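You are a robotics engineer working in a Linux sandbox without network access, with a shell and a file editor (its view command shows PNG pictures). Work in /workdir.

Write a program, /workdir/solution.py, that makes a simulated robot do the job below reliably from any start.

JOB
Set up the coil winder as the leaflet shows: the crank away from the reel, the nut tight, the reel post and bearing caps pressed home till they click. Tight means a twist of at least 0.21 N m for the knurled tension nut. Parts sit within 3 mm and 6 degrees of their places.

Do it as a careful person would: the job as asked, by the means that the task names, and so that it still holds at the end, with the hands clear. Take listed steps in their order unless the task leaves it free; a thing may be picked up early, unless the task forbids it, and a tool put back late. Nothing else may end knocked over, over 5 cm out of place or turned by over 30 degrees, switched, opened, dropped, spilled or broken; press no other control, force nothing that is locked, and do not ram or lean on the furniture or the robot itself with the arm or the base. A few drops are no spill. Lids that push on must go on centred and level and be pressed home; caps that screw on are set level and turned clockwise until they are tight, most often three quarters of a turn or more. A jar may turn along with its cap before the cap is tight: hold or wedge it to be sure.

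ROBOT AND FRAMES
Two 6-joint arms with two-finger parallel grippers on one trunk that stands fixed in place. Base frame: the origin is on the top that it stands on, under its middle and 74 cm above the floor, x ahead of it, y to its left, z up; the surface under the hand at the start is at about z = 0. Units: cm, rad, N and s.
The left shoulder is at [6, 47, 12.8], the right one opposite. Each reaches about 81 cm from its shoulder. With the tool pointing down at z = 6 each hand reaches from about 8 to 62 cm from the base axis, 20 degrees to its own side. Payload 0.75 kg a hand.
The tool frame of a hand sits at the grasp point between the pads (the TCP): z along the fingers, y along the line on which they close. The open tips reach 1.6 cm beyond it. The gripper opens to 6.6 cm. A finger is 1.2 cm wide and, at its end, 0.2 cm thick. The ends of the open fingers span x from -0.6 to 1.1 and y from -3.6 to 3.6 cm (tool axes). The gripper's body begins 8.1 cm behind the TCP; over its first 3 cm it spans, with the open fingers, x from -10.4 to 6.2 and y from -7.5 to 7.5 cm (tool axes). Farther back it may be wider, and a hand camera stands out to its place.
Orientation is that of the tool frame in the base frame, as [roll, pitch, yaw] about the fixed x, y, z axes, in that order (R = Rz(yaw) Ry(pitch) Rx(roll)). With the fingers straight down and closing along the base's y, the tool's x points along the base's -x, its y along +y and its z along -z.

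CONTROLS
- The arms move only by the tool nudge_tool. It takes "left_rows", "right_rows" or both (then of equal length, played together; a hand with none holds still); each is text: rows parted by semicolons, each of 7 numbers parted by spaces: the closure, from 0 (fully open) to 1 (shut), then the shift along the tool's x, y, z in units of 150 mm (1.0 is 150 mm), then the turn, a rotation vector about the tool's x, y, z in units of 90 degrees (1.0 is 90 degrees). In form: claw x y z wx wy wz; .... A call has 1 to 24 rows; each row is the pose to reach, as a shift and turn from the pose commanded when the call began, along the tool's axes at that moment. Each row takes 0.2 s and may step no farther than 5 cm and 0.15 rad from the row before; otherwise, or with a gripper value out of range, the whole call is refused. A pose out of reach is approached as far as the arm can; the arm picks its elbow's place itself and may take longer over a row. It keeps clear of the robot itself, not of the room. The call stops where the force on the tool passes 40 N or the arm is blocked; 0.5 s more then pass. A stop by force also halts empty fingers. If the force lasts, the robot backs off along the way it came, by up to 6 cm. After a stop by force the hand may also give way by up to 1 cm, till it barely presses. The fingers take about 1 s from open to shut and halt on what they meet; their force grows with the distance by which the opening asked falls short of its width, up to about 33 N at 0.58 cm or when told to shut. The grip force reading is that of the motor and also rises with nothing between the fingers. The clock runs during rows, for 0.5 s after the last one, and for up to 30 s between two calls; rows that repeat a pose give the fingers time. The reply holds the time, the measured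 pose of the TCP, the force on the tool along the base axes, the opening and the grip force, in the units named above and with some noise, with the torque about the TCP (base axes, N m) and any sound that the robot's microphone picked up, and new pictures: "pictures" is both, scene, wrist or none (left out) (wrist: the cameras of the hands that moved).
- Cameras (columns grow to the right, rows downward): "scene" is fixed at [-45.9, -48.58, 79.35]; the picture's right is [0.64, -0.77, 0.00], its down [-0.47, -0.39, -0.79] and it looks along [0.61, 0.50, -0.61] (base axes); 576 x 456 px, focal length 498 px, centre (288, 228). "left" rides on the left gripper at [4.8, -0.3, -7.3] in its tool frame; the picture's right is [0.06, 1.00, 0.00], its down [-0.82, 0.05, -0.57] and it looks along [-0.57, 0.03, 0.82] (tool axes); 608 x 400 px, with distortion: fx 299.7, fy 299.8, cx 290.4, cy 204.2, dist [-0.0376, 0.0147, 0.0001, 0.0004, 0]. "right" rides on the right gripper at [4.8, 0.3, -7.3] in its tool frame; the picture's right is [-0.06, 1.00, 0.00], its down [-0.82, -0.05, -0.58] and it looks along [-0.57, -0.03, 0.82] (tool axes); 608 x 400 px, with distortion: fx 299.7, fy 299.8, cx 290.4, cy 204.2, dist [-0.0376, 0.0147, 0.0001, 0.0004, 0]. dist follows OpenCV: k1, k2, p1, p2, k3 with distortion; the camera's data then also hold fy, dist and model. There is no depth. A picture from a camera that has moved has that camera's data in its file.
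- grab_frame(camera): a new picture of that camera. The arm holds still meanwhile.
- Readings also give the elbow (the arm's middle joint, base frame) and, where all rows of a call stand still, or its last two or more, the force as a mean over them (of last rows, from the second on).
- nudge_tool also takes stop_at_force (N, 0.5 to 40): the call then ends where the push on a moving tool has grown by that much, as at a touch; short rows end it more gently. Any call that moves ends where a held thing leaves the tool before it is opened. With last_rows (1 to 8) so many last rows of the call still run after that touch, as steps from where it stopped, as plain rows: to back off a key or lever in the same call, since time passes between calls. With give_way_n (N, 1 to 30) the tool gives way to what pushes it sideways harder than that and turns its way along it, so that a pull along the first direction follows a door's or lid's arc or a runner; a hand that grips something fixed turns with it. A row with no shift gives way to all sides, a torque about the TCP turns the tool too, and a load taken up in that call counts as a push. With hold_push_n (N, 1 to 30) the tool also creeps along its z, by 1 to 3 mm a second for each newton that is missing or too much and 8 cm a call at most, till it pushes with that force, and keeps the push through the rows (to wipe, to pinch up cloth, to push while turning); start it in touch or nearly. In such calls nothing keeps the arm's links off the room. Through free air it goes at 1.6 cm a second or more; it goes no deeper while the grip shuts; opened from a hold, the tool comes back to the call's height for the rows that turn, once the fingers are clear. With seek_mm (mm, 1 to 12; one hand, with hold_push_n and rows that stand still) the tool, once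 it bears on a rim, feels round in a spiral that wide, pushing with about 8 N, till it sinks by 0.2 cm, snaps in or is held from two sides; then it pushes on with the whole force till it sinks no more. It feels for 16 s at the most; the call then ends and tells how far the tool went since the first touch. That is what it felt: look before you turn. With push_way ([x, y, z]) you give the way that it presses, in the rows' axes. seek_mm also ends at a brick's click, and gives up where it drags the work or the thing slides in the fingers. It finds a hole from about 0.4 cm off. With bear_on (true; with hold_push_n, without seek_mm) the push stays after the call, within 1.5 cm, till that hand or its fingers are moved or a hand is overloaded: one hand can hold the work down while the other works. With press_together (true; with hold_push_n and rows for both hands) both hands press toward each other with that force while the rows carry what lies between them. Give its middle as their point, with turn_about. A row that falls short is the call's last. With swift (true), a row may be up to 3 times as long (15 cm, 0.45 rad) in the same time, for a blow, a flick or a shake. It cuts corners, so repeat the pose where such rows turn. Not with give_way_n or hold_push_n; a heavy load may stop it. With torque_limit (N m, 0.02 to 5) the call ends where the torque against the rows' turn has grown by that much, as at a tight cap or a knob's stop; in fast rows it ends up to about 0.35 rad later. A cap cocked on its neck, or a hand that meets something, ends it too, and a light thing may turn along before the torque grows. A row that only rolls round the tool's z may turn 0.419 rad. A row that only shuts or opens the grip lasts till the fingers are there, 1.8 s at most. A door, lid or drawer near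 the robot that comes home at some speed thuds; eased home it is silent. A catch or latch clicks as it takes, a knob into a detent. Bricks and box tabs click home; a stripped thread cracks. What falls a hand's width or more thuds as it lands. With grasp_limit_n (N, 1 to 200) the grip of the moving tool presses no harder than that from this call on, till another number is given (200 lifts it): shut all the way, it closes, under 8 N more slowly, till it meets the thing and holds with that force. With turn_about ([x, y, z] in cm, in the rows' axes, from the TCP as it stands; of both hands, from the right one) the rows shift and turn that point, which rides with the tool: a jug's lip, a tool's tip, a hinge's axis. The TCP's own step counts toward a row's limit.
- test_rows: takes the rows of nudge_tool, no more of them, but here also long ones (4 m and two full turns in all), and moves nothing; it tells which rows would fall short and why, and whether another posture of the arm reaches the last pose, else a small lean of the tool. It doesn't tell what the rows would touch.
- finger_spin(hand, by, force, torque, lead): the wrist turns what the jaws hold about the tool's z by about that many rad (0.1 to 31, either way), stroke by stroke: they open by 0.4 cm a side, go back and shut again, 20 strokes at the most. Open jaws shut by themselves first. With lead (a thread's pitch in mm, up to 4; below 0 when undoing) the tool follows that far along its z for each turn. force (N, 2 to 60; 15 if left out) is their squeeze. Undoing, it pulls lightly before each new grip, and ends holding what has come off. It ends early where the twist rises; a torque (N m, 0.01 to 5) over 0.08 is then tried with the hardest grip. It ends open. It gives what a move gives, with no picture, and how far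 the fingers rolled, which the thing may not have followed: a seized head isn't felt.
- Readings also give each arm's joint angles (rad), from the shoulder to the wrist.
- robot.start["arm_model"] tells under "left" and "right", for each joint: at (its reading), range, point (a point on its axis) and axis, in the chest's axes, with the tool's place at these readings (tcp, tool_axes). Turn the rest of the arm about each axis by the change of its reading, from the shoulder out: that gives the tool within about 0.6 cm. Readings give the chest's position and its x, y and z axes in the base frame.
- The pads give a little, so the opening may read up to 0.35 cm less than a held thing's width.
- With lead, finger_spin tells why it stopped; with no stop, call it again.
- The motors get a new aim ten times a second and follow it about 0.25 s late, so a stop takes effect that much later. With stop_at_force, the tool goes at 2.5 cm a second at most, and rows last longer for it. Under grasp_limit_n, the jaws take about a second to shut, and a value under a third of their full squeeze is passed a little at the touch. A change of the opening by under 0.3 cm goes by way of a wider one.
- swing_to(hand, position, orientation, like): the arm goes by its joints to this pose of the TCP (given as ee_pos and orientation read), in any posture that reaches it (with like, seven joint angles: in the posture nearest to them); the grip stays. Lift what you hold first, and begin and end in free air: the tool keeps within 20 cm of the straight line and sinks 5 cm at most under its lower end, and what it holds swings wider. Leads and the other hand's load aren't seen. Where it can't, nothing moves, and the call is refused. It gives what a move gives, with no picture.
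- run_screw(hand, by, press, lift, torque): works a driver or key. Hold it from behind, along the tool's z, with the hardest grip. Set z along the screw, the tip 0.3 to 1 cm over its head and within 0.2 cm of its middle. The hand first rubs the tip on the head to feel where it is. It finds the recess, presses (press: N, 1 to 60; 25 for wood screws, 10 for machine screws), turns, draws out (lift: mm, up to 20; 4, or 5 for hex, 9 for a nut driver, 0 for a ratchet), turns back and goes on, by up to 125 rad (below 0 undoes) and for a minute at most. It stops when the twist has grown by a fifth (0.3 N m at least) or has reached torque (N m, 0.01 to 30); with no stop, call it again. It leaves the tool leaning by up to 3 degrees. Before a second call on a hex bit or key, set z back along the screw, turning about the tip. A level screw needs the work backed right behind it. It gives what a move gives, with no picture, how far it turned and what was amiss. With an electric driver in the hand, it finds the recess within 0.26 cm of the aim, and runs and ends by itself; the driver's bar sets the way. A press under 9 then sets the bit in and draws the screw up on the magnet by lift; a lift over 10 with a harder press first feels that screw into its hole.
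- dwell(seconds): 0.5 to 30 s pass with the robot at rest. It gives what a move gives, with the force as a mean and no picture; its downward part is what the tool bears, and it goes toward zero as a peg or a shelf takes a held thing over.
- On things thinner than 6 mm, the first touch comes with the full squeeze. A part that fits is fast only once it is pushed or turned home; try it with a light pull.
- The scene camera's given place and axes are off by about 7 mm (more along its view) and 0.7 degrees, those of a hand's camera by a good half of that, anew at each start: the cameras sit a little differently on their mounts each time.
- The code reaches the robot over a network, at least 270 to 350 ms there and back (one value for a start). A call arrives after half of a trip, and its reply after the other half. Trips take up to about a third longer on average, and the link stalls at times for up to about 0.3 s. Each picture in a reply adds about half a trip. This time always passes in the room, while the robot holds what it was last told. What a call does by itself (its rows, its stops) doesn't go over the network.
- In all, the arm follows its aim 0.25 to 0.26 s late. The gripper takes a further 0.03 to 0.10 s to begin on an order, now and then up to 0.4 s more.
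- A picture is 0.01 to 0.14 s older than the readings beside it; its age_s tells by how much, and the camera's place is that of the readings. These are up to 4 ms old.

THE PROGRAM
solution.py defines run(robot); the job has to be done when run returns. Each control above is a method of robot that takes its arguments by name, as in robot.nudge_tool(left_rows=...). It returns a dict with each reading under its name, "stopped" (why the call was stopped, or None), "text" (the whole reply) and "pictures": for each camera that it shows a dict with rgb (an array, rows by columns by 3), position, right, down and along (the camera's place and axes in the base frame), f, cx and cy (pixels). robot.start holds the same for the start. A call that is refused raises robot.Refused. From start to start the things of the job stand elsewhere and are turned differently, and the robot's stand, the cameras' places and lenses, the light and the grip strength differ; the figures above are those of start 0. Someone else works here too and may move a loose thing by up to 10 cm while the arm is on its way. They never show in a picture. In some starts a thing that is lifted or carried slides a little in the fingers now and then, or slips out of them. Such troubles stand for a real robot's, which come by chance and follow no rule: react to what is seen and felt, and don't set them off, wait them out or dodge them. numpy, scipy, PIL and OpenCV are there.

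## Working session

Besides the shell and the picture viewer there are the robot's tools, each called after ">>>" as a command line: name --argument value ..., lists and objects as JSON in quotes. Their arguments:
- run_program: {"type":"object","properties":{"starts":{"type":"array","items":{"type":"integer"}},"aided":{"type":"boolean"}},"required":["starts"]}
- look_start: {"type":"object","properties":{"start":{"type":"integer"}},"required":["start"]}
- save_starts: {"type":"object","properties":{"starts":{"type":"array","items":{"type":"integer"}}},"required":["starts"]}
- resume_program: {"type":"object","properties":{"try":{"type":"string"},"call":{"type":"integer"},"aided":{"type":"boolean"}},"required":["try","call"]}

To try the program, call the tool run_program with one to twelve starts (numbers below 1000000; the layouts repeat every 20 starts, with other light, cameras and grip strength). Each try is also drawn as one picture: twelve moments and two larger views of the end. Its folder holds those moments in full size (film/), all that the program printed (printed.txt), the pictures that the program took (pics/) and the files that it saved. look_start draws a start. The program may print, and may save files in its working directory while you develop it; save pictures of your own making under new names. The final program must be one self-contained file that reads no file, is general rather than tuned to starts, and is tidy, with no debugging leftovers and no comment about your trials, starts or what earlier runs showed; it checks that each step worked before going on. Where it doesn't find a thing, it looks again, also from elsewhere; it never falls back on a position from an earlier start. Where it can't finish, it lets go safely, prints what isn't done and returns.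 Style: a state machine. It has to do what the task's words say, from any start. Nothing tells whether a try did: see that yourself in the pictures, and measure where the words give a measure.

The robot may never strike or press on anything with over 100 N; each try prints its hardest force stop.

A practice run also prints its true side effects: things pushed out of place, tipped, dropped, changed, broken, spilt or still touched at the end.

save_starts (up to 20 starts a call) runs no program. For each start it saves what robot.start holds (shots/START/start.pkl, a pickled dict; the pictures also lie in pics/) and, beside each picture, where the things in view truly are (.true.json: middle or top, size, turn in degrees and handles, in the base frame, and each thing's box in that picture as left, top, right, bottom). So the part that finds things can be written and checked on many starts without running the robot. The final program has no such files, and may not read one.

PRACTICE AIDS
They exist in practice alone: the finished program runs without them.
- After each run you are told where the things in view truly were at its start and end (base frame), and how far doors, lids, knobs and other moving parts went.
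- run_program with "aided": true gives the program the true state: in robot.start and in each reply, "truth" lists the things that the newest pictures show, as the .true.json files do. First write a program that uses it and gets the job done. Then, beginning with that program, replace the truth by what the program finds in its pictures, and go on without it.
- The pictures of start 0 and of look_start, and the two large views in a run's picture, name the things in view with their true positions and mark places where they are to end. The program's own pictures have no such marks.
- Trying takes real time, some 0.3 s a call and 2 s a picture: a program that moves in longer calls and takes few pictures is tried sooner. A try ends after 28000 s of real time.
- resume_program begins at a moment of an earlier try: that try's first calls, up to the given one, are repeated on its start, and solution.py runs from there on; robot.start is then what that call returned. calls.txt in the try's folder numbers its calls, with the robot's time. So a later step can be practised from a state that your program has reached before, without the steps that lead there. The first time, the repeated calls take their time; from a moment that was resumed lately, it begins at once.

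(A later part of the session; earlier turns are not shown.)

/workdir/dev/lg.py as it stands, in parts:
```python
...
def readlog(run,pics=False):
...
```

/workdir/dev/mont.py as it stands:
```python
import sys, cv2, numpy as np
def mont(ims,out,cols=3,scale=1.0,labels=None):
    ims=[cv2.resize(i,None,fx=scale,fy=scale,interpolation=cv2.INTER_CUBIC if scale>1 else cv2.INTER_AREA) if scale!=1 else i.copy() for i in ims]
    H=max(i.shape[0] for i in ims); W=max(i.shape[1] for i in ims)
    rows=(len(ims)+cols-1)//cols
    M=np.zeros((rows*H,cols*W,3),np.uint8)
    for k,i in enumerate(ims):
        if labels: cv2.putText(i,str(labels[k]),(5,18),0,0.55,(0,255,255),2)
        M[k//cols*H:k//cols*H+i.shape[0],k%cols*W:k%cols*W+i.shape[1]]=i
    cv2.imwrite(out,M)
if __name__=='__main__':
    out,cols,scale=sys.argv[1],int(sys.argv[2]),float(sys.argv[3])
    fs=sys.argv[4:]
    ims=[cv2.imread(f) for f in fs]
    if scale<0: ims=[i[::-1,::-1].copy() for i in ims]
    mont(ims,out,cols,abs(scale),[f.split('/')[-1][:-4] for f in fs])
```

```bash
cd /workdir; cat src/d1_solids.py src/d2_parts.py src/e_model.py
```

```text
# --------------------------------------------------------------------------------- solid models

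class Piece:
    """A convex body; a round one has its axis along z."""

    def __init__(self, corners, is_round=False):
        self.corners, self.is_round = np.array(corners, float), is_round
        low, high = self.corners.min(0), self.corners.max(0)
        self.middle, self.half = (low + high) / 2, (high - low) / 2
        self.hull = ConvexHull(self.corners)
        self.planes = np.unique(self.hull.equations.round(6), axis=0)

    def contains(self, points):
        return (points @ self.planes[:, :3].T + self.planes[:, 3] < 0).all(-1)

    def distance(self, points):
        """Signed distance of points from the box or cylinder round the piece."""
        beyond = abs(points - self.middle)
        if self.is_round:
            beyond = np.stack([norm(beyond[..., :2]), beyond[..., 2]], -1)
        beyond = beyond - self.half[-beyond.shape[-1]:]
        return norm(np.maximum(beyond, 0)) + np.minimum(beyond.max(-1), 0)

    def hides(self, points, eye):
        """Whether the piece lies between each point and the eye."""
        start = points @ self.planes[:, :3].T + self.planes[:, 3] + 0.004
        rate = (eye - points) @ self.planes[:, :3].T + 1e-12
        cross = -start / rate
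        return np.where(rate < 0, cross, 0).max(1) < np.where(rate > 0, cross, 1).min(1)

    def creases(self, spacing):
        """Points along the edges, each with the edge's direction and its two faces' normals."""
        hull = self.hull
        for face, neighbours in enumerate(hull.neighbors):
            for corner, other in enumerate(neighbours):
                first, second = hull.equations[[face, other], :3]
                if face < other and first @ second < 0.9999:
                    a, b = self.corners[np.delete(hull.simplices[face], corner)]
                    count = max(1, round(norm(b - a) / spacing))
                    yield from ((a + (b - a) * (k + 0.5) / count, unit(b - a), first, second) for k in range(count))


def turned(*profile, centre=(0, 0)):
    """A round piece through (radius, height) pairs."""
    count = 36 if max(radius for radius, _ in profile) > 1 else 24
    return Piece(np.vstack([circle(radius, z, count, centre) for radius, z in profile]), True)


def block(half, low, high, centre=(0, 0)):
    return Piece(np.vstack([rectangle(centre, half, z) for z in (low, high)]))


def mirrored(half_depth, *outline):
    """Two prisms along y, with an outline of (x, z) pairs and its mirror image."""
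    return [Piece([(side * x, y, z) for x, z in outline for y in (-half_depth, half_depth)]) for side in (-1, 1)]


class Solid:
    """A union of convex pieces, perhaps with a bore through it along z."""

    def __init__(self, *pieces, bore=0.0, spacing=0.2):
        self.pieces, self.bore = pieces, bore
        self.corners = np.vstack([piece.corners for piece in pieces])
        self.bounds = Piece(self.corners, all(piece.is_round for piece in pieces))
        self.middle, self.height = self.bounds.middle, self.corners[:, 2].max()
        self.radius = norm(self.corners - self.middle).max()
        creases = []
        for piece in pieces:
            own = np.array(list(piece.creases(spacing)))
            point, first, second = own[:, 0], 0.01 * own[:, 2], 0.01 * own[:, 3]
            covered = np.zeros((3, len(own)), bool)
            for other in set(pieces) - {piece}:
                covered |= other.contains(point + [first + second, first - second, second - first])
            creases.append(own[~covered.any(0) | (covered[0] & (covered[1] != covered[2]))])
        for z, face in ((0, -Z), (self.height, Z)) if bore else ():
            creases.append([(point, unit(np.cross(Z, point)), face, 0 * Z) for point in circle(bore, z, 20)])
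        self.points, self.tangents, self.first, self.second = np.concatenate(creases).transpose(1, 0, 2)
        self.sharp = (self.first * self.second).sum(1) < 0.6

    def hides(self, points, eye):
        return np.any([piece.hides(points, eye) for piece in self.pieces], 0)

    def edges(self, eye):
        """The outline and the sharp edges seen from a point given in the solid's own frame."""
        first, second = (((eye - self.points) * normal).sum(1) > 0 for normal in (self.first, self.second))
        seen = (first != second) | (self.sharp & first)
        seen[seen] = ~self.hides(self.points[seen], eye)
        return self.points[seen], self.tangents[seen]


# ------------------------------------------------------------------------------------ the parts

@dataclass(eq=False)
class Kind:
    """A sort of part. Its frame has z along its axis and, but for the mandrel, starts at its foot.

    pinches: where it may be gripped, as (height, direction of the squeeze, width).
    turns:   in how many ways round its axis it fits.
    """
    name: str
    solid: Solid
    pinches: list
    turns: int = 36


PIN = Kind("guide pin", Solid(turned((0.47, 0), (0.6, 0.13), (0.6, 4.47), (0.47, 4.6))), [(3.5, 0, 1.2)])
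ROLLER = Kind("guide roller",
              Solid(turned((1.6, 0), (1.6, 0.6), (1.2, 1)), turned((1.2, 1), (1.6, 1.4), (1.6, 2)), bore=0.64),
              [(0.85, 0, 3.2)])
POST = Kind("reel post",
            Solid(block((0.9, 0.9), 0, 1.4), turned((1.6, 1.4), (1.6, 1.8)),
                  turned((0.6, 1.8), (0.6, 7.55), (0.48, 7.67)), turned((0.39, 7.67), (0.39, 9.3), (0.3, 9.4))),
            [(6.3, angle * DEG, 1.2) for angle in range(0, 90, 10)], 4)
DISC = Kind("cork brake disc", Solid(turned((2.2, 0), (2.2, 0.8)), bore=0.65), [(0.75, 0, 4.4)])
REEL = Kind("copper wire reel",
            Solid(turned((2.8, 0), (2.8, 0.3)), turned((2.5, 0.3), (2.5, 3.7)), turned((2.8, 3.7), (2.8, 4)), bore=0.7),
            [(3.3, 0, 5.6)])
COLLAR = Kind("blue collar", Solid(turned((1.6, 0), (1.6, 1.2)), bore=0.65), [(0.8, 0, 3.2)])
NUT = Kind("knurled tension nut", Solid(turned((1.5, 0), (1.5, 1.4)), bore=0.47), [(0.9, 0, 3.0)])
UPRIGHT = Kind("winder upright",
               Solid(block((1.5, 0.8), 0, 1.4), block((2, 0.8), 1.4, 6.4),
                     *mirrored(0.8, (0.54, 6.4), (2, 6.4), (2, 7.7), (1.9, 7.8), (0.73, 7.8), (0.54, 7.61))),
               [(5.2, 90 * DEG, 1.6), (6.0, 0, 4.0)], 2)
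MANDREL = Kind("crank mandrel",
               Solid(turned((0.5, -7.15), (0.5, -4.75)), turned((1, -4.75), (1, 4.75)),
                     turned((0.5, 4.75), (0.5, 7.45)), turned((2.3, 7.45), (2.3, 8.45)), spacing=0.35),
               [(1.0, 0, 2.0)])
CAP = Kind("bearing cap",
           Solid(block((2.4, 0.9), 0.8, 1.8), *mirrored(0.9, (2.06, 0.8), (2.4, 0.8), (2.4, 0), (2.18, 0), (2.06, 0.12))),
           [(1.35, 90 * DEG, 1.8), (1.0, 0, 4.8)], 2)
KINDS = (PIN, ROLLER, POST, DISC, REEL, COLLAR, NUT, UPRIGHT, MANDREL, CAP)


@dataclass(eq=False)
class Part:
    kind: Kind
    pose: Pose

    @property
    def middle(self):
        return self.pose(self.kind.solid.middle)

    @property
    def corners(self):
        return self.pose(self.kind.solid.corners)

    def hides(self, points, eye):
        inward = self.pose.inv()
        return self.kind.solid.hides(inward(points), inward(eye))


# ------------------------------------------------------------------- kinematics and calibration

HAND_LENGTH = 20.0
ARM_LENGTH = 60.6
WRIST_REACH = 59.6


def pose_of(reply, hand):
    return Pose(reply[hand + "_ee_pos"], Rotation.from_euler("xyz", reply[hand + "_orientation"]).as_matrix())


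class ArmModel:
    """An arm's kinematics as its motors read them, and the errors that give the true pose.

    errors: joint offsets (6), then a shift and turn each of the arm's foot (6) and its tool (6).
    """
    ERROR_SIGMA = np.r_[np.array([1.0, 0.7, 0.7, 3, 2, 2]) * DEG, [0.1] * 3, [0.2 * DEG] * 3,
                        [0.1] * 3, [0.3 * DEG] * 3]

    def __init__(self, start, hand):
        given = start["arm_model"][hand]
        self.joints = [k for k, axis in enumerate(given["axis"]) if any(axis)]
        chest = Pose(start["chest position"], Rotation.from_matrix(np.transpose(start["chest axes"])).as_matrix())
        self.home = np.array(given["at"])[self.joints]
        self.limits = np.array(given["range"])[self.joints]
        self.points = chest(given["point"])[self.joints]
        self.axes = unit(np.array(given["axis"])[self.joints] @ chest.R.T)
        self.tcp = chest @ Pose(given["tcp"], Rotation.from_matrix(np.transpose(given["tool_axes"])).as_matrix())
        self.shoulder = self.points[1]
        self.errors = np.zeros(len(self.ERROR_SIGMA))
        picture = start["pictures"][hand]
        axes = Rotation.from_matrix(np.transpose([picture[k] for k in ("right", "down", "along")])).as_matrix()
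        self.mount = pose_of(start, hand).inv() @ Pose(picture["position"], axes)

    def chain(self, q):
        """The tool's pose as read at joint angles q, and the joints' points and axes."""
        turns = rot(self.axes * (q - self.home)[..., None])
        link = Pose(np.zeros(q.shape[:-1] + (3,)), np.broadcast_to(np.eye(3), q.shape[:-1] + (3, 3)))
        points, axes = [], []
        for k in range(6):
            points.append(link.p + link.R @ self.points[k])
            axes.append(link.R @ self.axes[k])
            link = link @ Pose(self.points[k] - turns[..., k, :, :] @ self.points[k], turns[..., k, :, :])
        return link @ self.tcp, np.stack(points, -2), np.stack(axes, -2)

    def tool(self, q, errors=None):
        """The true pose of the fingers at joint angles q."""
        errors = self.errors if errors is None else errors
        foot = Pose(self.shoulder).moved(errors[..., 6:12]) @ Pose(-self.shoulder)
        return foot @ self.chain(q + errors[..., :6])[0] @ Pose().moved(errors[..., 12:18])

    def solve(self, pose, q):
        """The joint angles near q at which the tool is read at `pose`."""
        q = np.broadcast_to(q, pose.p.shape[:-1] + (6,))
        for _ in range(25):
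            now, points, axes = self.chain(q)
            miss = pose.minus(now)
            if abs(miss).max() < 1e-5:
                break
            slope = np.concatenate([np.cross(axes, now.p[..., None, :] - points), 20 * axes], -1)
            normal = slope @ np.swapaxes(slope, -1, -2) + 1e-3 * np.eye(6)
            step = np.linalg.solve(normal, slope @ (miss * [1, 1, 1, 20, 20, 20])[..., None])[..., 0]
            q = q + step / np.maximum(1, 2.5 * abs(step[..., :5]).max(-1, keepdims=True))
        return q

    def joints_for(self, pose):
        """Joint angles that truly bring the fingers to `pose`; NaN where there are none."""
        foot = Pose(self.shoulder).moved(self.errors[6:12]) @ Pose(-self.shoulder)
        pose = foot.inv() @ pose @ Pose().moved(self.errors[12:18]).inv()
        wrist = pose.p - HAND_LENGTH * pose.R[..., 2] - self.shoulder
        near = (norm(wrist) < WRIST_REACH) & (norm(wrist[..., :2]) > 8)
        wrist, pose = wrist[near], pose[near]
        azimuth = np.arctan2(wrist[:, 1], wrist[:, 0])
        bend = np.arccos(norm(wrist) / ARM_LENGTH)
        shoulder, elbow = np.arccos(unit(wrist)[:, 2]) - bend - 0.2, 2 * bend + 0.2
        yaw = np.arctan2(-pose.R[:, 1, 0] - pose.R[:, 0, 1], pose.R[:, 1, 1] - pose.R[:, 0, 0])
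        seed = np.c_[-azimuth, shoulder, elbow, 0 * yaw, math.pi - shoulder - elbow, azimuth - yaw]
        q = np.full(near.shape + (6,), np.nan)
        if near.any():
            q[near] = wrap(self.solve(pose, seed) - self.errors[:6])
        within = ((q > self.limits[:, 0] + 0.05) & (q < self.limits[:, 1] - 0.05)).all(-1) & (q[..., 4] > 0.25)
        return np.where(within[..., None], q, np.nan)


def find_mount(arm, views):
    """Places a hand's camera relative to its fingers, which alone stay sharp in the mean picture."""
    mean = View(arm, np.mean([view.image for view in views], 0, np.float32).round(), views[0].q, FULL_OPENING)
    mean.pose, mean.free = arm.model.mount, np.full(arm.lens.shape, 255, np.uint8)
    outlines = [finger_outline(side, np.mean([view.opening for view in views])) for side in (-1, 1)]
    fingers = Outline([line[k:k + 2] for line in outlines for k in (0, 2, 3)], 0.13)
    shifts = itertools.product((-0.4, 0, 0.4), (-0.3, 0, 0.3), (-1, 0, 1))
    fits = [fit_shape(fingers, Pose(), [mean], [0.8] * 3 + [0.3 * DEG] * 3, (12, 5, 2),
                      start=Pose(mean.pose.R @ shift)) for shift in shifts]
    best = max(fits, key=lambda fit: fit.support)
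    arm.model.mount = best.pose.inv() @ arm.model.mount
    return best.support > 0.8


@dataclass
class Sighting:
    """A thing's pose in a camera's frame; `weight` whitens a miss given in that frame."""
    arm: object
    q: np.ndarray
    thing: object
    pose: Pose
    weight: np.ndarray


def sighting(view, thing, fit, floor=0.02):
    both = np.kron(np.eye(2), view.pose.R)
    spread = np.linalg.inv(both.T @ fit.information @ both + 1e-3 * np.eye(6))
    spread += np.diag([floor] * 3 + [floor / 20] * 3) ** 2
    return Sighting(view.arm, view.q, thing, view.pose.inv() @ fit.pose, np.linalg.cholesky(np.linalg.inv(spread)).T)


def calibrate(arms, sightings):
    """Adjusts both arms' errors, and the level poses of the things sighted, to all sightings."""
    things = list({id(seen.thing): seen.thing for seen in sightings}.values())
    size, delta = len(ArmModel.ERROR_SIGMA), 1e-5
    column = {id(thing): len(arms) * size + 3 * k for k, thing in enumerate(things)}
    level = np.eye(6)[[0, 1, 5]]
    stiffness = np.r_[np.tile(ArmModel.ERROR_SIGMA, len(arms)), np.tile([5, 5, 0.3], len(things))] ** -2.0
    for scale in (300, 30, 10, 4, 4, 4):
        normal = np.diag(stiffness)
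        pull = -stiffness * np.concatenate([arm.model.errors for arm in arms] + [np.zeros(3 * len(things))])
        for index, arm in enumerate(arms):
            own = [seen for seen in sightings if seen.arm is arm]
            if not own:
                continue
            q, measured = np.array([seen.q for seen in own]), Pose.stack([seen.pose for seen in own])
            places = Pose.stack([seen.thing.pose for seen in own])
            errors = arm.model.errors + np.vstack([np.zeros(size), delta * np.eye(size)])[:, None]
            cameras = (arm.model.tool(q, errors) @ arm.model.mount).inv()
            misses = np.concatenate([(cameras @ places).minus(measured),
                                     (cameras[0] @ places.moved(delta * level[:, None])).minus(measured)])
            misses = apply(np.array([seen.weight for seen in own]), misses)
            for k, seen in enumerate(own):
                columns = np.r_[index * size + np.arange(size), column[id(seen.thing)] + np.arange(3)]
                slope = (misses[1:, k] - misses[0, k]) / delta
                trust = 1 / (1 + (norm(misses[0, k]) / scale) ** 2)
                normal[np.ix_(columns, columns)] += trust * slope @ slope.T
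                pull[columns] -= trust * slope @ misses[0, k]
        step = np.linalg.solve(normal, pull)
        for index, arm in enumerate(arms):
            arm.model.errors = arm.model.errors + step[index * size:(index + 1) * size]
        for thing in things:
            thing.pose = thing.pose.moved(step[column[id(thing)]:][:3] @ level)
```

```bash
cd /workdir; cat src/f_arm.py src/g_bench.py src/h_plan.py
```

```text
# ---------------------------------------------------------------------------------- moving an arm

class Setback(Exception):
    """A step did not go as it should."""


class Arm:
    """Moves one hand by true poses, making up for the sag and the friction of its joints."""
    ROW_SHIFT, ROW_TURN, ROWS = 4.6, 0.14, 24

    def __init__(self, robot, name):
        self.robot, self.name, self.side = robot, name, 1 if name == "left" else -1
        self.model = ArmModel(robot.start, name)
        self.lens = Lens(robot.start["pictures"][name])
        self.opening_asked, self.bias, self.clicks = FULL_OPENING, np.zeros(6), 0
        self.read(robot.start)
        self.goal, self.aim = self.q, pose_of(robot.start, name)

    def read(self, reply):
        self.reply = reply
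        angles = np.array(reply[self.name + "_joint angles"])[self.model.joints]
        self.q = self.model.solve(pose_of(reply, self.name), angles)
        self.opening = reply[self.name + "_width"]
        self.clicks += "click" in str(reply.get("sound", ""))

    @property
    def tool(self):
        return self.model.tool(self.q)

    def joints_for(self, pose):
        q = self.model.joints_for(pose)
        if np.isnan(q).any():
            raise Setback(f"a pose is out of the {self.name} arm's reach")
        return q

    def lead(self, q, travel):
        """How far the motors must be aimed beyond joint angles q to get there by `travel`."""
        reach = norm(self.model.chain(q)[1][..., 4, :2] - self.model.shoulder[:2])[..., None]
        sag = np.array([0, 6.3, -7.3, 0, 0, 0]) - reach * [0, 0.55, 0, 0, 0, 0]
        friction = np.array([1.3, 1.5, 6.0, 2.5, 2.6, 1.7]) + reach * [0, 0.18, 0, 0, 0, 0]
        return (sag + friction * np.clip(travel / 0.003, -1, 1)) / 1000 + self.bias

    def send(self, aims, picture=False, **options):
        """Runs rows that lead the motors' aim through these poses."""
        rows = []
        for before, after in zip([self.aim] + aims, aims):
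            step = after.minus(before)
            count = int(max(norm(step[:3]) / self.ROW_SHIFT, norm(step[3:]) / self.ROW_TURN)) + 1
            rows += [before.moved(step * (k + 1) / count) for k in range(count)]
        closure = float(np.clip(1 - self.opening_asked / FULL_OPENING, 0, 1))
        while rows:
            batch, rows = Pose.stack(rows[:self.ROWS]), rows[self.ROWS:]
            steps = (self.aim.inv() @ batch).minus(Pose()) / np.repeat([15, math.pi / 2], 3)
            options[self.name + "_rows"] = ";".join(" ".join(f"{v:.6f}" for v in (closure, *s)) for s in steps)
            self.read(self.robot.nudge_tool(pictures="wrist" if picture and not rows else "none", **options))
            self.aim = batch[-1]
            if self.reply["stopped"]:
                self.goal, self.aim = self.q, pose_of(self.reply, self.name)
                raise Setback(f"the {self.name} arm stopped: {self.reply['stopped']}")

    def follow(self, path, opening=None, rest=0, **options):
        """Goes through rows of joint angles and then stands still for `rest` rows."""
        path = np.atleast_2d(path)
        self.opening_asked = self.opening_asked if opening is None else opening
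        aims = self.model.chain(path + self.lead(path, np.diff(path, axis=0, prepend=[self.q])))[0]
        self.goal = path[-1]
        self.send([aims[k] for k in range(len(path))] + [aims[-1]] * rest, **options)

    def rows_between(self, start, end, shift=3.5):
        poses = self.model.chain(np.linspace(start, end, 13))[0]
        steps = poses[1:].minus(poses[:-1])
        count = int(12 * max(norm(steps[:, :3]).max() / shift, norm(steps[:, 3:]).max() / 0.125)) + 1
        return np.linspace(start, end, count + 1)[1:]

    def line(self, pose, step=2.0, **options):
        """Goes straight to a pose, `step` cm a row."""
        start = self.model.tool(self.goal)
        way = pose.minus(start)
        count = int(max(norm(way[:3]) / step, norm(way[3:]) / 0.1)) + 1
        self.follow(self.joints_for(start.moved(np.linspace(0, way, count + 1)[1:])), **options)

    def learn(self):
        """Takes part of the error left by a move in free air into the next ones."""
        self.bias = np.clip(self.bias + 0.5 * (self.goal - self.q), -0.04, 0.04)

    def grip(self, opening, **options):
        """Moves the fingers alone."""
        self.opening_asked = opening
        self.send([self.aim] * 2, **options)

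    def swing(self, q):
        """Goes to joint angles by an absolute order, after which the motors' aim is known again."""
        self.goal, self.bias = q, np.zeros(6)
        self.aim = self.model.chain(q + self.lead(q, 0 * q))[0]
        like = np.zeros(7)
        like[self.model.joints] = q
        self.read(self.robot.swing_to(hand=self.name, position=self.aim.p.tolist(), like=like.tolist(),
                                      orientation=Rotation.from_matrix(self.aim.R).as_euler("xyz").tolist()))

    def look(self):
        if self.name not in (self.reply.get("pictures") or {}):
            self.send([self.aim], picture=True)
        return View(self, self.reply["pictures"].pop(self.name)["rgb"], self.q, self.opening)


# ----------------------------------------------------------------------- keeping clear of things

PAD = np.array([0.38, 0.0, 1.0])
PLATE_BODY = block(PLATE_HALF, -PLATE_TOP, 0)
# The empty rack and the mandrel's cradle, in the frame of the plate that they are screwed down with.
FIXTURES = [block((5.0, 7.3), -PLATE_TOP, -0.5, (7.55, 25.5)), block((1.8, 6.4), -PLATE_TOP, -1.9, (6.0, -25.5)),
            block((1.8, 0.7), -PLATE_TOP, 0.9, (6.0, -19.8)), block((1.8, 0.7), -PLATE_TOP, 0.9, (6.0, -31.2))]
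# The robot's camera mast: its foot, and the pole that leans back from it.
MAST = [(turned((5.2, 0), (5.2, 11)), Pose()), (turned((3.6, 0), (3.6, 52)), Pose([0, 0, 8], rot(-18 * DEG * Y)))]
ARM_FOOT = [turned((10.6, 0), (10.6, 2.2)), turned((7.0, 0), (7.0, 17))]


def hand_spheres(opening):
    """Spheres (x, y, z, radius) that cover the hand, with a margin, in the tool's frame."""
    spheres = []
    for back in (0, 0.4, 0.8, 1.3, 1.9, 2.6, 3.4, 4.3, 5.3, 6.6, 8.2):
        spread, radius = min(back, 6.6), 0.06 + 0.07 * back
        for x in np.linspace(-0.15 - 0.39 * spread, 0.92 + 0.28 * spread, 3):
            for y in (radius, 0.2 + 0.42 * spread):
                spheres += [(x, side * (opening / 2 + y), 1.6 - back, radius) for side in (-1, 1)]
    spheres += [(x, y, -9.5, 2.2) for x in (-2.3, 1.2) for y in np.linspace(-6.6, 6.6, 7)]
    spheres += [(x, y, -12.2, 3.2) for x in (-6, -10) for y in (-1, 1)]
    spheres += [(4.8, 0, -7.6, 2.4), (3, 0, -8.5, 1.5), (0, 0, -13, 4.5), (0, 0, -17, 4.8), (0, 0, -20, 4.8)]
    return np.array(spheres)


def part_spheres(solid):
    points = np.vstack([piece.corners[::3 if piece.is_round else 1] for piece in solid.pieces])
    return np.c_[np.vstack([points, (points + solid.middle) / 2]), np.full(2 * len(points), 0.1)]


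def placed(poses, spheres):
    """Centres of spheres as carried by each of the poses."""
    return spheres[:, :3] @ np.swapaxes(poses.R, -1, -2) + poses.p[..., None, :]


class Bench:
    """What is known to be on the bench."""

    def __init__(self, arms):
        self.pose, self.parts = None, []
        self.others = MAST + [(piece, Pose(arm.model.shoulder * [1, 1, 0])) for arm in arms for piece in ARM_FOOT]

    def obstacles(self, skip):
        fixed = [(piece, self.pose) for piece in [PLATE_BODY] + FIXTURES] if self.pose else []
        return self.others + fixed + [(piece, part.pose) for part in self.parts if part not in skip
                                      for piece in part.kind.solid.pieces]

    def gap(self, centres, radii, skip=(), enough=3.0):
        """For each set of spheres its least distance from anything but the bench top, up to `enough`."""
        least = np.where((centres[..., 2] < radii).any(-1), -1.0, enough)
        low, high = centres.min((0, 1)), centres.max((0, 1))
        for piece, pose in self.obstacles(skip):
            corners, margin = pose(piece.corners), enough + radii.max()
            if (corners.min(0) < high + margin).all() and (corners.max(0) > low - margin).all():
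                near = (centres[..., 2] - radii).min(0) < corners[:, 2].max() + enough
                distances = piece.distance(pose.inv()(centres[:, near])) - radii[near]
                least = np.minimum(least, distances.min(-1, initial=enough))
        return least

    def clearance(self, arm, q, spheres, skip=()):
        """The gap round an arm and its hand at each row of joint angles; negative where a row is NaN."""
        result, good = np.full(len(q), -9.0), ~np.isnan(q).any(-1)
        if good.any():
            model = arm.model
            _, joints, axes = model.chain(q[good] + model.errors[:6])
            elbow, wrist = joints[:, 2], joints[:, 4]
            heel = elbow - 5 * unit(np.cross(axes[:, 2], elbow - model.shoulder))
            links = np.stack([heel] + [elbow + (wrist - elbow) * share for share in np.arange(0, 1, 0.17)], 1)
            result[good] = self.gap(np.concatenate([placed(model.tool(q[good]), spheres), links], 1),
                                    np.r_[spheres[:, 3], 2.2, 5.5, 5, 4.5, 4, 4, 4], skip)
        return result

    def hider(self, subject):
        """A test for which points of `subject` the other things hide from a view."""
        def hidden(points, view):
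            eye, inward = view.pose.p, self.pose.inv()
            result = np.any([piece.hides(inward(points + 0.02 * Z), inward(eye))
                             for piece in (PLATE_BODY, FIXTURES[0])], 0)
            rays = unit(points - eye)
            for part in self.parts:
                close = norm(np.cross(rays, part.middle - eye)) < part.kind.solid.radius
                if part is not subject and close.any():
                    result[close] |= part.hides(points[close], eye)
            return result
        return hidden


def raised(arm, q, height, farthest):
    """Joint angles with the hand lifted to a height and drawn in, or pushed out, to suit it."""
    model = arm.model
    tool, points, _ = model.chain(q + model.errors[:6])
    wrist = points[4] - model.shoulder
    rise = wrist[2] + max(0, height - tool.p[2])
    out = np.clip(norm(wrist[:2]), 29, min(farthest, math.sqrt(max((WRIST_REACH - 2) ** 2 - rise ** 2, 900))))
    bend = math.acos(min(1, math.hypot(out, rise) / ARM_LENGTH))
    shoulder, elbow = np.array([math.atan2(out, rise) - bend - 0.2, 2 * bend + 0.2]) - model.errors[1:3]
    pitch = np.clip(q[[1, 2, 4]].sum() - shoulder - elbow, 0.4, model.limits[4, 1] - 0.1)
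    return np.array([q[0], shoulder, elbow, q[3], pitch, q[5]])


def route(bench, arm, goal, spheres, skip=()):
    """Rows of joint angles that take the hand to `goal` clear of everything."""
    start, best = arm.goal, (-np.inf, None)
    ends = bench.clearance(arm, np.array([start, goal]), spheres, skip)
    for height, farthest in [(None, None), (13, 60), (18, 60), (24, 60), (24, 40), (30, 32)]:
        stops = [start, goal] if height is None else [start, raised(arm, start, height, farthest),
                                                      raised(arm, goal, height, farthest), goal]
        fine = np.vstack([arm.rows_between(a, b, 1.5) for a, b in zip(stops, stops[1:])])
        along = np.cumsum(norm(np.diff(fine, axis=0, prepend=[start]) * [40, 40, 30, 20, 20, 4]))
        wanted = np.minimum(1.5, np.minimum(ends[0] + 0.15 * along, ends[1] + 0.15 * (along[-1] - along)) - 0.2)
        spare = (bench.clearance(arm, fine, spheres, skip) - wanted).min()
        if spare > best[0]:
            best = spare, np.vstack([arm.rows_between(a, b) for a, b in zip(stops, stops[1:])])
        if spare >= 0:
            break
    if best[0] < -1.0:
        raise Setback(f"the {arm.name} arm has no clear way")
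    return best[1]


# -------------------------------------------------------------------------------- choosing a grip

LEANS = np.array([0, 10, -10, 20, -20, 30, -30, 45, -45, 55, -55]) * DEG


@dataclass
class Grip:
    """A way to take a part: `hold` is the tool's pose in the part's frame."""
    arm: Arm
    hold: Pose
    width: float
    opening: float
    cost: float


def turnings(kind):
    """The turns about its axis that leave a part as it was."""
    return Pose(np.zeros((kind.turns, 3)), rot(np.arange(kind.turns)[:, None] * 2 * math.pi / kind.turns * Z))


def hand_costs(bench, arm, tools, opening, lift, skip=()):
    """How awkward each tool pose is, counting the way up from it; infinite where it is impossible."""
    spheres = hand_spheres(opening)
    low, high = arm.model.joints_for(tools), arm.model.joints_for(tools + lift * Z)
    low[np.isnan(high)] = high[np.isnan(low)] = np.nan
    gap = np.minimum(bench.clearance(arm, low, spheres, skip), bench.clearance(arm, high, spheres, skip))
    stretch = norm(tools.p + lift * Z - HAND_LENGTH * tools.R[..., 2] - arm.model.shoulder)
    roll = np.maximum(abs(low[:, 5]), abs(high[:, 5]))
    cost = 4 * np.exp(-gap / 0.3) - 0.2 * gap + 0.2 * np.maximum(stretch - 55, 0) + 0.05 * roll
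    return np.where((gap > 0) & (stretch < WRIST_REACH - 0.6) & (roll < 2.85), cost, np.inf)


def holds(part, floor):
    """Tool poses in the part's frame that pinch it with the tips clear of the floor, and the widths."""
    variants = turnings(part.kind)
    for (height, direction, width), lean in itertools.product(part.kind.pinches, LEANS):
        level = math.pi / 2 if part.kind is MANDREL else 0
        axes = rot((direction - math.pi / 2) * Z) @ rot((level + lean) * Y) @ TOOL_DOWN
        tools = part.pose @ variants @ Pose(height * Z - axes @ PAD, axes)
        tools = tools[(tools.R[:, 2, 2] < -math.cos(56 * DEG)) & (abs(tools.R[:, 2, 1]) < 5.5 * DEG)]
        if len(tools.p):
            lowest = placed(tools, hand_spheres(width)[:12])[..., 2].min(-1, keepdims=True)
            yield part.pose.inv() @ (tools + np.maximum(floor + 0.15 - lowest, 0) * Z), width, lean


def plan_grip(bench, arms, part, seat, lift):
    """The best grip that takes a part from where it is to `seat`, or None."""
    options = []
    for arm, (hold, width, lean) in itertools.product(arms, list(holds(part, part.corners[:, 2].min()))):
        for spare, penalty in ((1.6, 0), (0.8, 0.7)):
            opening = min(width + spare, FULL_OPENING)
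            costs = hand_costs(bench, arm, part.pose @ hold, opening, 4, [part]) + penalty + 2.5 * abs(lean)
            options.append(Grip(arm, hold[costs.argmin()], width, opening, costs.min()))
    best = None
    for grip in sorted(options, key=lambda option: option.cost):
        if grip.cost == np.inf or (best and grip.cost - 0.6 > best.cost):
            break
        tools = seat @ turnings(part.kind) @ grip.hold
        tools = tools[tools.R[:, 2, 2] < tools.R[:, 2, 2].min() + 1e-3]
        grip.cost += hand_costs(bench, grip.arm, tools, grip.width + 1, lift, [part]).min()
        if grip.cost < (best.cost if best else np.inf):
            best = grip
    return best
```

```bash
cd /workdir; cat dev/build.py dev/logger.py dev/exp2.py dev/exp4.py dev/lg.py dev/load.py
```

```text
import glob,sys,re
def core(): return ''.join(open(f).read() for f in sorted(glob.glob('/workdir/src/*.py')))
STUB='\n\ndef note(*a,**k): pass\ndef show(*a,**k): pass\ndef checkpoint(*a,**k): pass\n'
if __name__=='__main__':
    s=core(); open('/workdir/dev/core.py','w').write(s+STUB)
    if sys.argv[1:]==['final']:
        open('/workdir/solution.py','w').write(''.join(l for l in s.splitlines(True) if not l.rstrip().endswith('#dev')))
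    elif len(sys.argv)>1:
        open('/workdir/solution.py','w').write(s+STUB+''.join('\n\n'+open(f).read() for f in sys.argv[1:]))
import pickle, time, traceback, os, sys
class Logged:
    def __init__(s,robot):
        _R[0]=s; s._r=robot; s.start=robot.start; s.Refused=robot.Refused; s._f=open('log2.pkl','wb'); s.n=0; s.last=robot.start; s._put('start',{},robot.start)
    def _put(s,name,k,r):
        r=dict(r); r['pictures']={h:{a:b for a,b in p.items() if a!='rgb'} for h,p in (r.get('pictures') or {}).items()}
        pickle.dump((name,k,r),s._f); s._f.flush()
    def __getattr__(s,name):
        if name.startswith('_'): raise AttributeError(name)
        f=getattr(s._r,name)
        def call(**k):
            r=f(**k); s.n+=1; s.last=r; s._put(name,k,r); return r
        return call
_R=[None]
np.set_printoptions(precision=2,suppress=True,linewidth=250)
def note(*a):
    r=_R[0]
    with open('notes.txt','a') as f: print(r.n,f"{r.last['t']:.0f}s",*[f'{x:.2f}' if isinstance(x,float) else x for x in a],file=f)
def show(tag,view,*items):
    os.makedirs('dbg',exist_ok=True); im=cv2.resize(np.ascontiguousarray(view.image[...,::-1]),None,fx=2,fy=2,interpolation=cv2.INTER_CUBIC)
    for (shape,pose),col in zip(items,itertools.cycle([(0,255,0),(255,0,255),(0,255,255),(255,255,0)])):
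        pts=pose(shape.edges(pose.inv()(view.pose.p))[0]); pts=pts[view.shows(pts)]
        for p in view.project(pts)*2+0.5: cv2.circle(im,(int(p[0]*8),int(p[1]*8)),6,col,-1,cv2.LINE_AA,3)
    cv2.imwrite(f"dbg/{_R[0].n:04d}_{tag.replace(' ','_')}.jpg",im[::-1,::-1],[cv2.IMWRITE_JPEG_QUALITY,90])
class NS:
    def __init__(s,**k): s.__dict__.update(k)
def facing(arm,p,turn,pitch=0,roll=0):
    d=p-arm.model.shoulder; return rot((math.atan2(d[1],d[0])+turn*DEG)*Z)@rot(-pitch*DEG*Y)@rot(roll*DEG*X)@TOOL_DOWN
def travel(a,P,**k): a.follow(a.rows_between(a.goal,a.joints_for(P)),**k)
def park(a): travel(a,Pose([30,47*a.side,24],TOOL_DOWN))
def calib(robot):
    arms=[Arm(robot,h) for h in('right','left')]; plate=NS(pose=None); S=[]
    m=[t for t in robot.start['truth'] if 'mandrel' in t['name']][0]['centre']; c=np.array([m[0]-6,m[1]+27,2.])
    for a in arms: a.swing(a.joints_for(Pose([30,47*a.side,24],TOOL_DOWN)))
    for a in arms:
        W=[]; sg=a.side
        for rel,pitch,roll,z in[(-130,0,0,14),(-80,-15,12,19),(-40,0,-15,14),(0,-20,0,20),(-15,0,0,13),(30,0,15,15),(80,-15,-12,19),(130,0,0,14)]:
            t=c+[0,sg*6,0]
            while True:
                R=facing(a,t,sg*rel,pitch,sg*roll); view=R@[-0.3,0,0.95]; P=Pose(t-view*(z+5)/-view[2]-R@[4.8,0,-7.3],R)
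                if not np.isnan(a.model.joints_for(P+[0,-sg*1.5,0])).any(): break
                t[1]+=sg
            travel(a,P,rest=2,picture=True); W.append(a.look())
        find_mount(a,W)
        for v in W: v.update()
        if plate.pose is None: plate.pose=search_plate(W)
        for v in W:
            g=search_plate([v],plate.pose)
            if g is None: continue
            f=fit_shape(PLATE,g,[v],FREE,(20,12,6,3,2))
            if f.support>0.7: S.append(sighting(v,plate,f))
        park(a)
    calibrate(arms,S); return arms,plate,S
def dump(obj,name):
    class P(pickle.Pickler):
        def persistent_id(s,o):
            if isinstance(o,Logged): return 'robot'
            if isinstance(o,type) and globals().get(o.__name__) is o and o.__module__==__name__: return 'class '+o.__name__
    with open(name,'wb') as f: P(f).dump(obj)
def truth_pose(t):
    c=t['centre']
    if 'mandrel' in t['name']: return Pose([c[0],c[1]+1.55,c[2]],rot(90*DEG*X))
    return level_pose(c[0],c[1],0,(t['yaw']+90)*DEG)
def go(bench,a,P,part=None,hold=None,**k):
    sp=hand_spheres(a.opening)
    if part: ps=part_spheres(part.kind.solid); ps[:,:3]=hold.inv()(ps[:,:3]); sp=np.vstack([sp,ps])
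    a.bias=np.zeros(6); a.follow(route(bench,a,a.joints_for(P),sp,[part]),**k)
def tr(a,part):
    c=[t for t in a.reply.get('truth',[]) if t['name']==part.kind.name]
    if c: t=min(c,key=lambda t:norm(part.middle-t['centre'])); return t['centre'],t['yaw'],t.get('tilt')
def run(robot):
    robot=Logged(robot); arms,plate,S=calib(robot); bench=Bench(arms); bench.pose=plate.pose; K={k.name:k for k in KINDS}
    bench.parts=[Part(K[t['name']],truth_pose(t)) for t in robot.start['truth'] if t['name'] in K]
    lf=[t for t in robot.start['truth'] if t['name']=='leaflet']; lf=lf[0] if lf else dict(centre=plate.pose([26,0,10.9]),yaw=-90)
    bench.others+=[(block((0.5,21),-15.3,15.3),Pose(lf['centre'],rot((lf['yaw']+90)*DEG*Z))@Pose([-2,0,0],rot(30*DEG*Y))),(block((80,5),0,80,(0,70)),plate.pose)]
    steps=[(PIN,PIN_HOLES[0],-1.6,1.6),(PIN,PIN_HOLES[1],-1.6,1.6),(ROLLER,PIN_HOLES[0],0,3.2),(ROLLER,PIN_HOLES[1],0,3.2),(POST,POST_SOCKET,-1.4,1.4),(DISC,POST_SOCKET,.4,7.6),(REEL,POST_SOCKET,1.2,6.8),(COLLAR,POST_SOCKET,5.2,2.8),
       (UPRIGHT,UPRIGHT_SOCKETS[0],-1.4,1.4),(UPRIGHT,UPRIGHT_SOCKETS[1],-1.4,1.4),(MANDREL,(-3.4,-4.7),5.5,1.3),(CAP,UPRIGHT_SOCKETS[0],5.6,.8),(CAP,UPRIGHT_SOCKETS[1],5.6,.8),(NUT,POST_SOCKET,7.4,.6)]
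    done=[]
    for kind,xy,z,depth in steps:
      try:
        part=[p for p in bench.parts if p.kind is kind and p not in done][0]; done.append(part); sol=kind.solid
        seat=bench.pose@Pose([*xy,z],rot(90*DEG*X*(kind is MANDREL))); t0=time.time(); g=plan_grip(bench,arms,part,seat,depth+2)
        if g is None: note('no grip',kind.name); continue
        a=g.arm; note('==',kind.name,a.name,g.cost,g.width,g.opening,'lean',(math.pi-(part.pose@g.hold).tilt)/DEG,'t',time.time()-t0)
        for b in arms:
            if b is not a and abs(b.tool.p[1])<45: go(bench,b,Pose([30,47*b.side,24],TOOL_DOWN))
        P=part.pose@g.hold; up=part.corners[:,2].max()+3.2-P.p[2]
        go(bench,a,P+Z*up,opening=FULL_OPENING,rest=2,picture=True); v=a.look(); guess=part.pose
        f=max((fit_shape(sol,guess,[v],[.5,.5,.15,.002,.002,.03*(kind.turns<9)+1e-3],(10,5,2,2),bench.hider(part),start=guess+[i,j,0]) for i in(-.5,0,.5) for j in(-.5,0,.5)),key=lambda f:f.support)
        part.pose=f.pose; note('look',f.support,f.count,f.pose.minus(guess)); show(kind.name+'_look',v,(sol,f.pose))
        P=part.pose@g.hold; a.learn(); a.line(P+Z*(up-.7),opening=g.opening,rest=2); a.learn()
        for h in(.9,.4,0): a.line(P+Z*h); note(' down',a.tool.minus(P+Z*h)*[10,10,10,57,57,57]); a.learn()
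        a.grip(g.width+.4); before=a.tool; a.grip(0); note('closed',a.opening,a.reply[a.name+'_grasp_force'],(before.inv()@a.tool).minus(Pose())*[10,10,10,57,57,57])
        inh=a.tool.inv()@part.pose; a.line(P+Z*4); tools=seat@turnings(kind)@g.hold; c=hand_costs(bench,a,tools,g.width+1,depth+2,[part])+50*tools.R[:,2,2]; seat=(seat@turnings(kind))[c.argmin()]
        go(bench,a,seat@inh.inv()+Z*(depth+1.8),part,inh.inv(),rest=2,picture=True); v=a.look(); guess=part.pose=a.tool@inh
        f=fit_shape(sol,guess,[v],[.15,.1,.1,.02,.03,.02],(8,4,2,2),axes=a.tool.R); part.pose=f.pose; inh=a.tool.inv()@f.pose
        fp=fit_shape(PLATE,bench.pose,[v],[.3,.3,.3,.01,.01,.01],(8,4,2,2),bench.hider(None))
        note('held',f.support,f.count,(a.tool.inv()@f.pose).minus(a.tool.inv()@guess)*[10,10,10,57,57,57],'plate',fp.support,fp.count,(fp.pose@bench.pose.inv()@seat).minus(seat)*[10,10,10,57,57,57],part.middle,tr(a,part)); show(kind.name+'_held',v,(sol,f.pose),(PLATE,fp.pose))
        seat=fp.pose@bench.pose.inv()@seat; T=seat@inh.inv(); a.learn()
        def rep(tag): note(' ',tag,(a.tool@inh).minus(seat)*[10,10,10,57,57,57],a.reply[a.name+'_force'],a.opening,[l for l in a.reply['text'].split('\n') if 'sound' in l or 'click' in l])
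        for h in(1.2,.8,.5,.25): a.line(T+Z*(depth+h)); rep(depth+h); a.learn()
        off=np.zeros(3); ok=False
        for i in range(8):
            a.line(T+Z*(depth-.55)+off); rep('enter'); e=(a.tool@inh).p-seat.p
            if e[2]<depth-.35: ok=True; break
            off-=0.5*e*[1,1,0]
        if kind is NUT:
            for i in range(3):
                a.read(robot.finger_spin(hand=a.name,by=31 if i else 6.28,force=15,torque=0.26,lead=1.25)); rep('spin'); note([l for l in a.reply['text'].split('\n') if not l.startswith(('left_','right_','chest'))]); a.read(robot.grab_frame(camera=a.name)); note(tr(a,part))
            return
        if not ok:
            a.send([a.aim]*3,hold_push_n=10,seek_mm=4); rep('seek'); note([l for l in a.reply['text'].split('\n') if not l.startswith(('left_','right_','chest'))])
        for h in [x for x in(5,3,1.5,.7) if x<depth-.7]+[0,-.4]+[-.9,-1.4,-2,-2.7]*(kind in(POST,CAP))+[-.9]*(kind in(PIN,UPRIGHT)):
            a.line(T+Z*h+off,step=.6); rep(h)
            if 'click' in a.reply['text']: note(a.reply.keys()); break
        zz=((a.tool@inh).p-seat.p)[2]; a.line(T+Z*(zz-.05)+off); rep('relax')
        a.grip(min(g.width+1,FULL_OPENING)); rep('open'); part.pose=seat; a.line(T+Z*(max(depth,part.corners[:,2].max()-T.p[2]+1.6)+1.5),rest=2,picture=True); v=a.look()
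        f=fit_shape(sol,seat,[v],[.1,.1,.5,.02,.02,.02],(10,4,2,2),bench.hider(part)); note('placed',f.support,f.pose.minus(seat)*[10,10,10,57,57,57],part.middle,tr(a,part)); show(kind.name+'_placed',v,(sol,f.pose))
      except Setback as e:
        note('SETBACK',e,traceback.format_exc()[-600:]); a.grip(6.6); a.line(a.tool+4*Z)
import sys; sys.path.insert(0,'/workdir/dev')
import pickle, glob, json, re, os
from core import *
from mont import mont
np.set_printoptions(precision=3,suppress=True,linewidth=200)
def rdir(run): return glob.glob(f'/workdir/runs/{run}')[0]
def readlog(run,pics=False):
    d=rdir(run); L=[]; f=open(d+'/log2.pkl','rb')
    while True:
        try: L.append(pickle.load(f))
        except Exception: break
    if pics:
        F={h:sorted(glob.glob(f'{d}/pics/*_{h}.png'),key=lambda s:int(os.path.basename(s).split('_')[0])) for h in('left','right','scene')}
        for n,k,r in L:
            for h,p in r['pictures'].items():
                if F[h]: p['file']=F[h].pop(0); p['rgb']=cv2.imread(p['file'])[...,::-1]
    return L
import core
class NS:
    def __init__(s,**k): s.__dict__.update(k)
def undump(path,robot=None):
    class U(pickle.Unpickler):
        def persistent_load(s,p): return robot if p=='robot' else getattr(core,p[6:],NS)
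    return U(open(path,'rb')).load()
def crop(v,c,size,out=300,draw=None):
    px=v.project(np.array(c,float)); s=out/(size*300/v.local(np.array(c,float))[2]); A=np.array([[-s,0,out/2+s*px[0]],[0,-s,out/2+s*px[1]]])
    im=cv2.warpAffine(np.ascontiguousarray(v.image[...,::-1]),A,(out,out),flags=cv2.INTER_CUBIC)
    for pts,col in draw or []:
        if len(pts):
            for p in v.project(pts)@A[:,:2].T+A[:,2]: cv2.circle(im,(int(p[0]*8),int(p[1]*8)),5,col,-1,cv2.LINE_AA,3)
    return im
import sys; sys.path.insert(0,'/workdir/dev')
import pickle, types, time
from core import *
from mont import mont
np.set_printoptions(precision=3,suppress=True,linewidth=200)
class NS: 
    def __init__(s,**k): s.__dict__.update(k)
def load(run,verbose=False):
    L=pickle.load(open(f'/workdir/runs/{run}/log.pkl','rb')); st=L[0][2]
    arms={h:NS(name=h,model=ArmModel(st,h),lens=Lens(st['pictures'][h])) for h in('left','right')}; V=[]
    for i,l in enumerate(L[1:],1):
        r=l[2]
        for h,pic in r.get('pictures',{}).items():
            if h=='scene' or r['stopped']: continue
            m=arms[h].model; q=m.solve(pose_of(r,h),np.array(r[h+'_joint angles'])[m.joints]); v=View(arms[h],pic['rgb'],q,r[h+'_width']); v.i=i; V.append(v)
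    T={(t['name'],*t['centre']):t for l in L for t in l[2].get('truth',[])}
    plate=NS(pose=None); S=[]
    for h in('right','left'):
        W=[v for v in V if v.arm is arms[h]]
        ok=find_mount(arms[h],[v for v in W[:9] if v.opening>6.4])
        if not ok: print('mount?')
        for v in W: v.update()
        if plate.pose is None: plate.pose=search_plate(W[:9])
        for v in W[:9]:
            g=search_plate([v],plate.pose)
            if g is None: continue
            f=fit_shape(PLATE,g,[v],FREE,(20,12,6,3,2)); v.sup=f.support
            if f.support>0.7: S.append(sighting(v,plate,f))
            else: print('plate?',v.i,f.support,f.count)
    calibrate(list(arms.values()),S)
    for v in V: v.update()
    return NS(arms=arms,V=V,T=list(T.values()),plate=plate,S=S)
if __name__=='__main__':
  for s in(20,22,25,8,30,33,37,39):
    t=time.time(); d=load(f'006_start{s}')
    E=np.array([(( a.arm.model.tool(a.q)@a.arm.model.mount)@a.pose).minus(d.plate.pose) for a in d.S])
    print(s,len(d.S),d.plate.pose.p,round(d.plate.pose.yaw/DEG,2),'rms',(E[:,:3].std(0)*10).round(2),(E[:,3:].std(0)/DEG).round(2),round(time.time()-t,1))
    for a in d.arms.values(): e=a.model.errors; print('  ',(e[:6]/DEG).round(1),e[6:9].round(2),(e[9:12]/DEG).round(2),e[12:15].round(2),(e[15:]/DEG).round(2))
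```

View /workdir/start0/pics/000_scene.png

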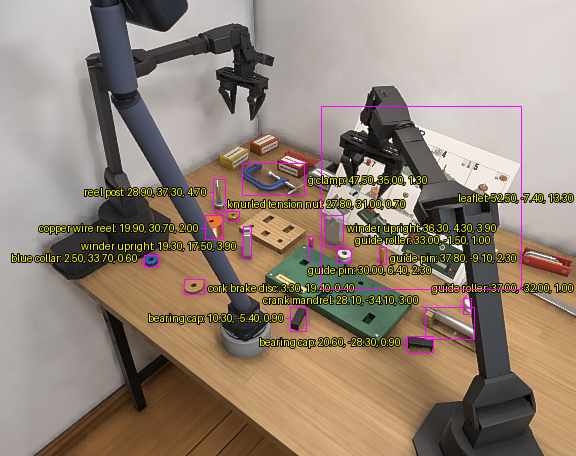

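```bash
cd /workdir; ls runs; ls runs/013_start8; cat > /tmp/t.py <<'E'
from lg import *
for s in(7,8):
    L=readlog(f'013_start{s}')
    ks={}
    for i,(n,k,r) in enumerate(L):
        for a in r: ks.setdefault(a,[]).append(i)
    print({a:(len(b),b[:5]) for a,b in ks.items()})
print(L[5][2]['text'])
E
cd dev; python3 /tmp/t.py 2>&1 || PYTHONPATH=/workdir/dev python3 /tmp/t.py; tail -30 ../runs/013_start8/notes.txt | cut -c1-250; tail -25 ../runs/013_start8/calls.txt | cut -c1-150
```

```text
002_start1
003_start2
004_start12
004_start2
004_start3
005_start2
006_start20
006_start22
006_start25
006_start30
006_start33
006_start37
006_start39
006_start8
007_start12
007_start2
007_start3
008_start2
009_start2
010_start2
011_start0
011_start2
012_start0
012_start2
013_start7
013_start8
calls.txt
dbg
film
film.png
log2.pkl
notes.txt
pics
printed.txt
solution.py
Traceback (most recent call last):
  File "/tmp/t.py", line 1, in <module>
    from lg import *
ModuleNotFoundError: No module named 'lg'
313 560s   1.30 [-0.22  0.12 14.21 -0.09  0.05  0.12] [-0.1, 2.8, 2.9] 4.70 []
314 562s   1.05 [ 0.2   0.42 10.19  0.2  -0.01  0.11] [0.5, 0.9, 4.8] 4.70 []
315 563s   enter [-0.02 -0.19  2.21  0.14 -0.02  0.15] [-0.9, 1.3, 5.0] 4.70 []
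316 564s   0 [ 0.   -0.58 -0.55 -0.15  0.1  -0.04] [-1.6, -2.0, 2.5] 4.70 []
317 565s   -0.40 [ 0.24 -0.08 -3.77  0.13 -0.02 -0.1 ] [0.5, 2.9, 5.0] 4.70 []
318 566s   -0.90 [ 0.4   0.15 -4.59  0.24 -0.25 -0.29] [-1.9, 1.3, 16.2] 4.70 []
319 568s   -1.40 [ 0.47  0.88 -4.63  0.63 -0.42 -0.39] [-1.2, -1.1, 23.6] 4.70 []
320 569s   -2 [ 0.25  3.3  -4.89  1.31 -0.78 -0.23] [-1.0, 0.6, 29.8] 4.73 []
321 570s SETBACK the right arm stopped: stopped in row 2 (right hand): the force on the tool passed its limit at 41 N (the readings are from after the stop); the commanded pose is now the measured one ^^^^^^^^^^^^^^^^^^^^^^^^^^^^^^^^^^^^^^^^^^^^^^^^^
  File "solution.py", line 711, in follow
    self.send([aims[k] for k in range(len(path))] + [aims[-1]] * rest, **options)
    ~~~~~~~~~^^^^^^^^^^^^^^^^^^^^^^^^^^^^^^^^^^^^^^^^^^^^^^^^^^^^^^^^^^^^^^^^^^^^
  File "solution.py", line 703, in send
    raise Setback(f"the {self.name} arm stopped: {self.reply['stopped']}")
<run_path>.Setback: the right arm stopped: stopped in row 2 (right hand): the force on the tool passed its limit at 41 N (the readings are from after the stop); the commanded pose is now the measured one

323 573s == knurled tension nut left -0.79 3.00 4.60 lean 0.00 t 0.32
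325 581s look 0.80 85 [ 0.3  -0.21 -0.16  0.   -0.    0.  ]
327 583s  down [ 1.13 -1.49 -0.01 -0.16 -0.11  0.05]
328 584s  down [ 0.86  0.19 -0.24 -0.24 -0.2   0.15]
329 586s  down [-0.22  1.09  1.13 -0.06  0.08 -0.18]
331 589s closed 2.81 32.90 [ 0.08 -0.07  0.1  -0.    0.   -0.  ]
333 594s held 0.72 54 [-1.68  0.49  1.08 -0.89 -1.79 -0.02] plate 1.00 79 [-0.35 -0.04  0.47  0.04  0.05 -0.03] [29.03  8.17 12.74] ([28.8, 8.5, 13.0], 80.0, 0)
334 595s   1.80 [-0.88  0.08 16.78  0.03 -0.26 -0.17] [-6.8, 12.0, -3.4] 2.81 []
335 596s   1.40 [ 0.3   0.12 12.7   0.3   0.17  0.01] [-3.2, 5.7, 0.7] 2.81 []
336 597s   1.10 [ 0.68 -1.27 10.53 -0.19 -0.01  0.17] [5.4, -8.8, 0.4] 2.81 []
337 598s   0.85 [ 0.29 -0.4   7.72 -0.19 -0.01  0.2 ] [5.8, -11.7, 1.2] 2.81 []
338 599s   enter [ 0.67  0.91  2.16 -0.08 -0.23 -0.17] [1.7, -1.3, 3.8] 2.81 []
339 622s   spin [  1.49   1.79   1.44  -1.69   2.07 -76.81] [-1.0, 2.2, -1.6] 0.00 []
339 622s ['t: 622.2', 'stops so far: 1, the hardest at 41 N', 'fingers rolled: 2.618', 'strokes: 2', 'stopped: the grip shut on nothing']
316 563.8 s nudge_tool
317 565.0 s nudge_tool
318 566.0 s nudge_tool
319 567.5 s nudge_tool
320 568.7 s nudge_tool
321 570.2 s nudge_tool
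322 571.6 s nudge_tool
323 573.1 s nudge_tool
324 577.7 s nudge_tool
325 580.6 s nudge_tool
326 582.3 s nudge_tool
327 583.4 s nudge_tool
328 584.5 s nudge_tool
329 585.6 s nudge_tool
330 587.1 s nudge_tool
331 588.7 s nudge_tool
332 589.9 s nudge_tool
333 593.5 s nudge_tool
334 594.7 s nudge_tool
335 595.9 s nudge_tool
336 597.0 s nudge_tool
337 598.1 s nudge_tool
338 599.2 s nudge_tool
339 622.2 s finger_spin
340 622.7 s grab_frameTraceback (most recent call last):
  File "/tmp/t.py", line 1, in <module>
    from lg import *
  File "/workdir/dev/lg.py", line 3, in <module>
    from core import *
  File "/workdir/dev/core.py", line 15, in <module>
    import cv2
ModuleNotFoundError: No module named 'cv2'
```

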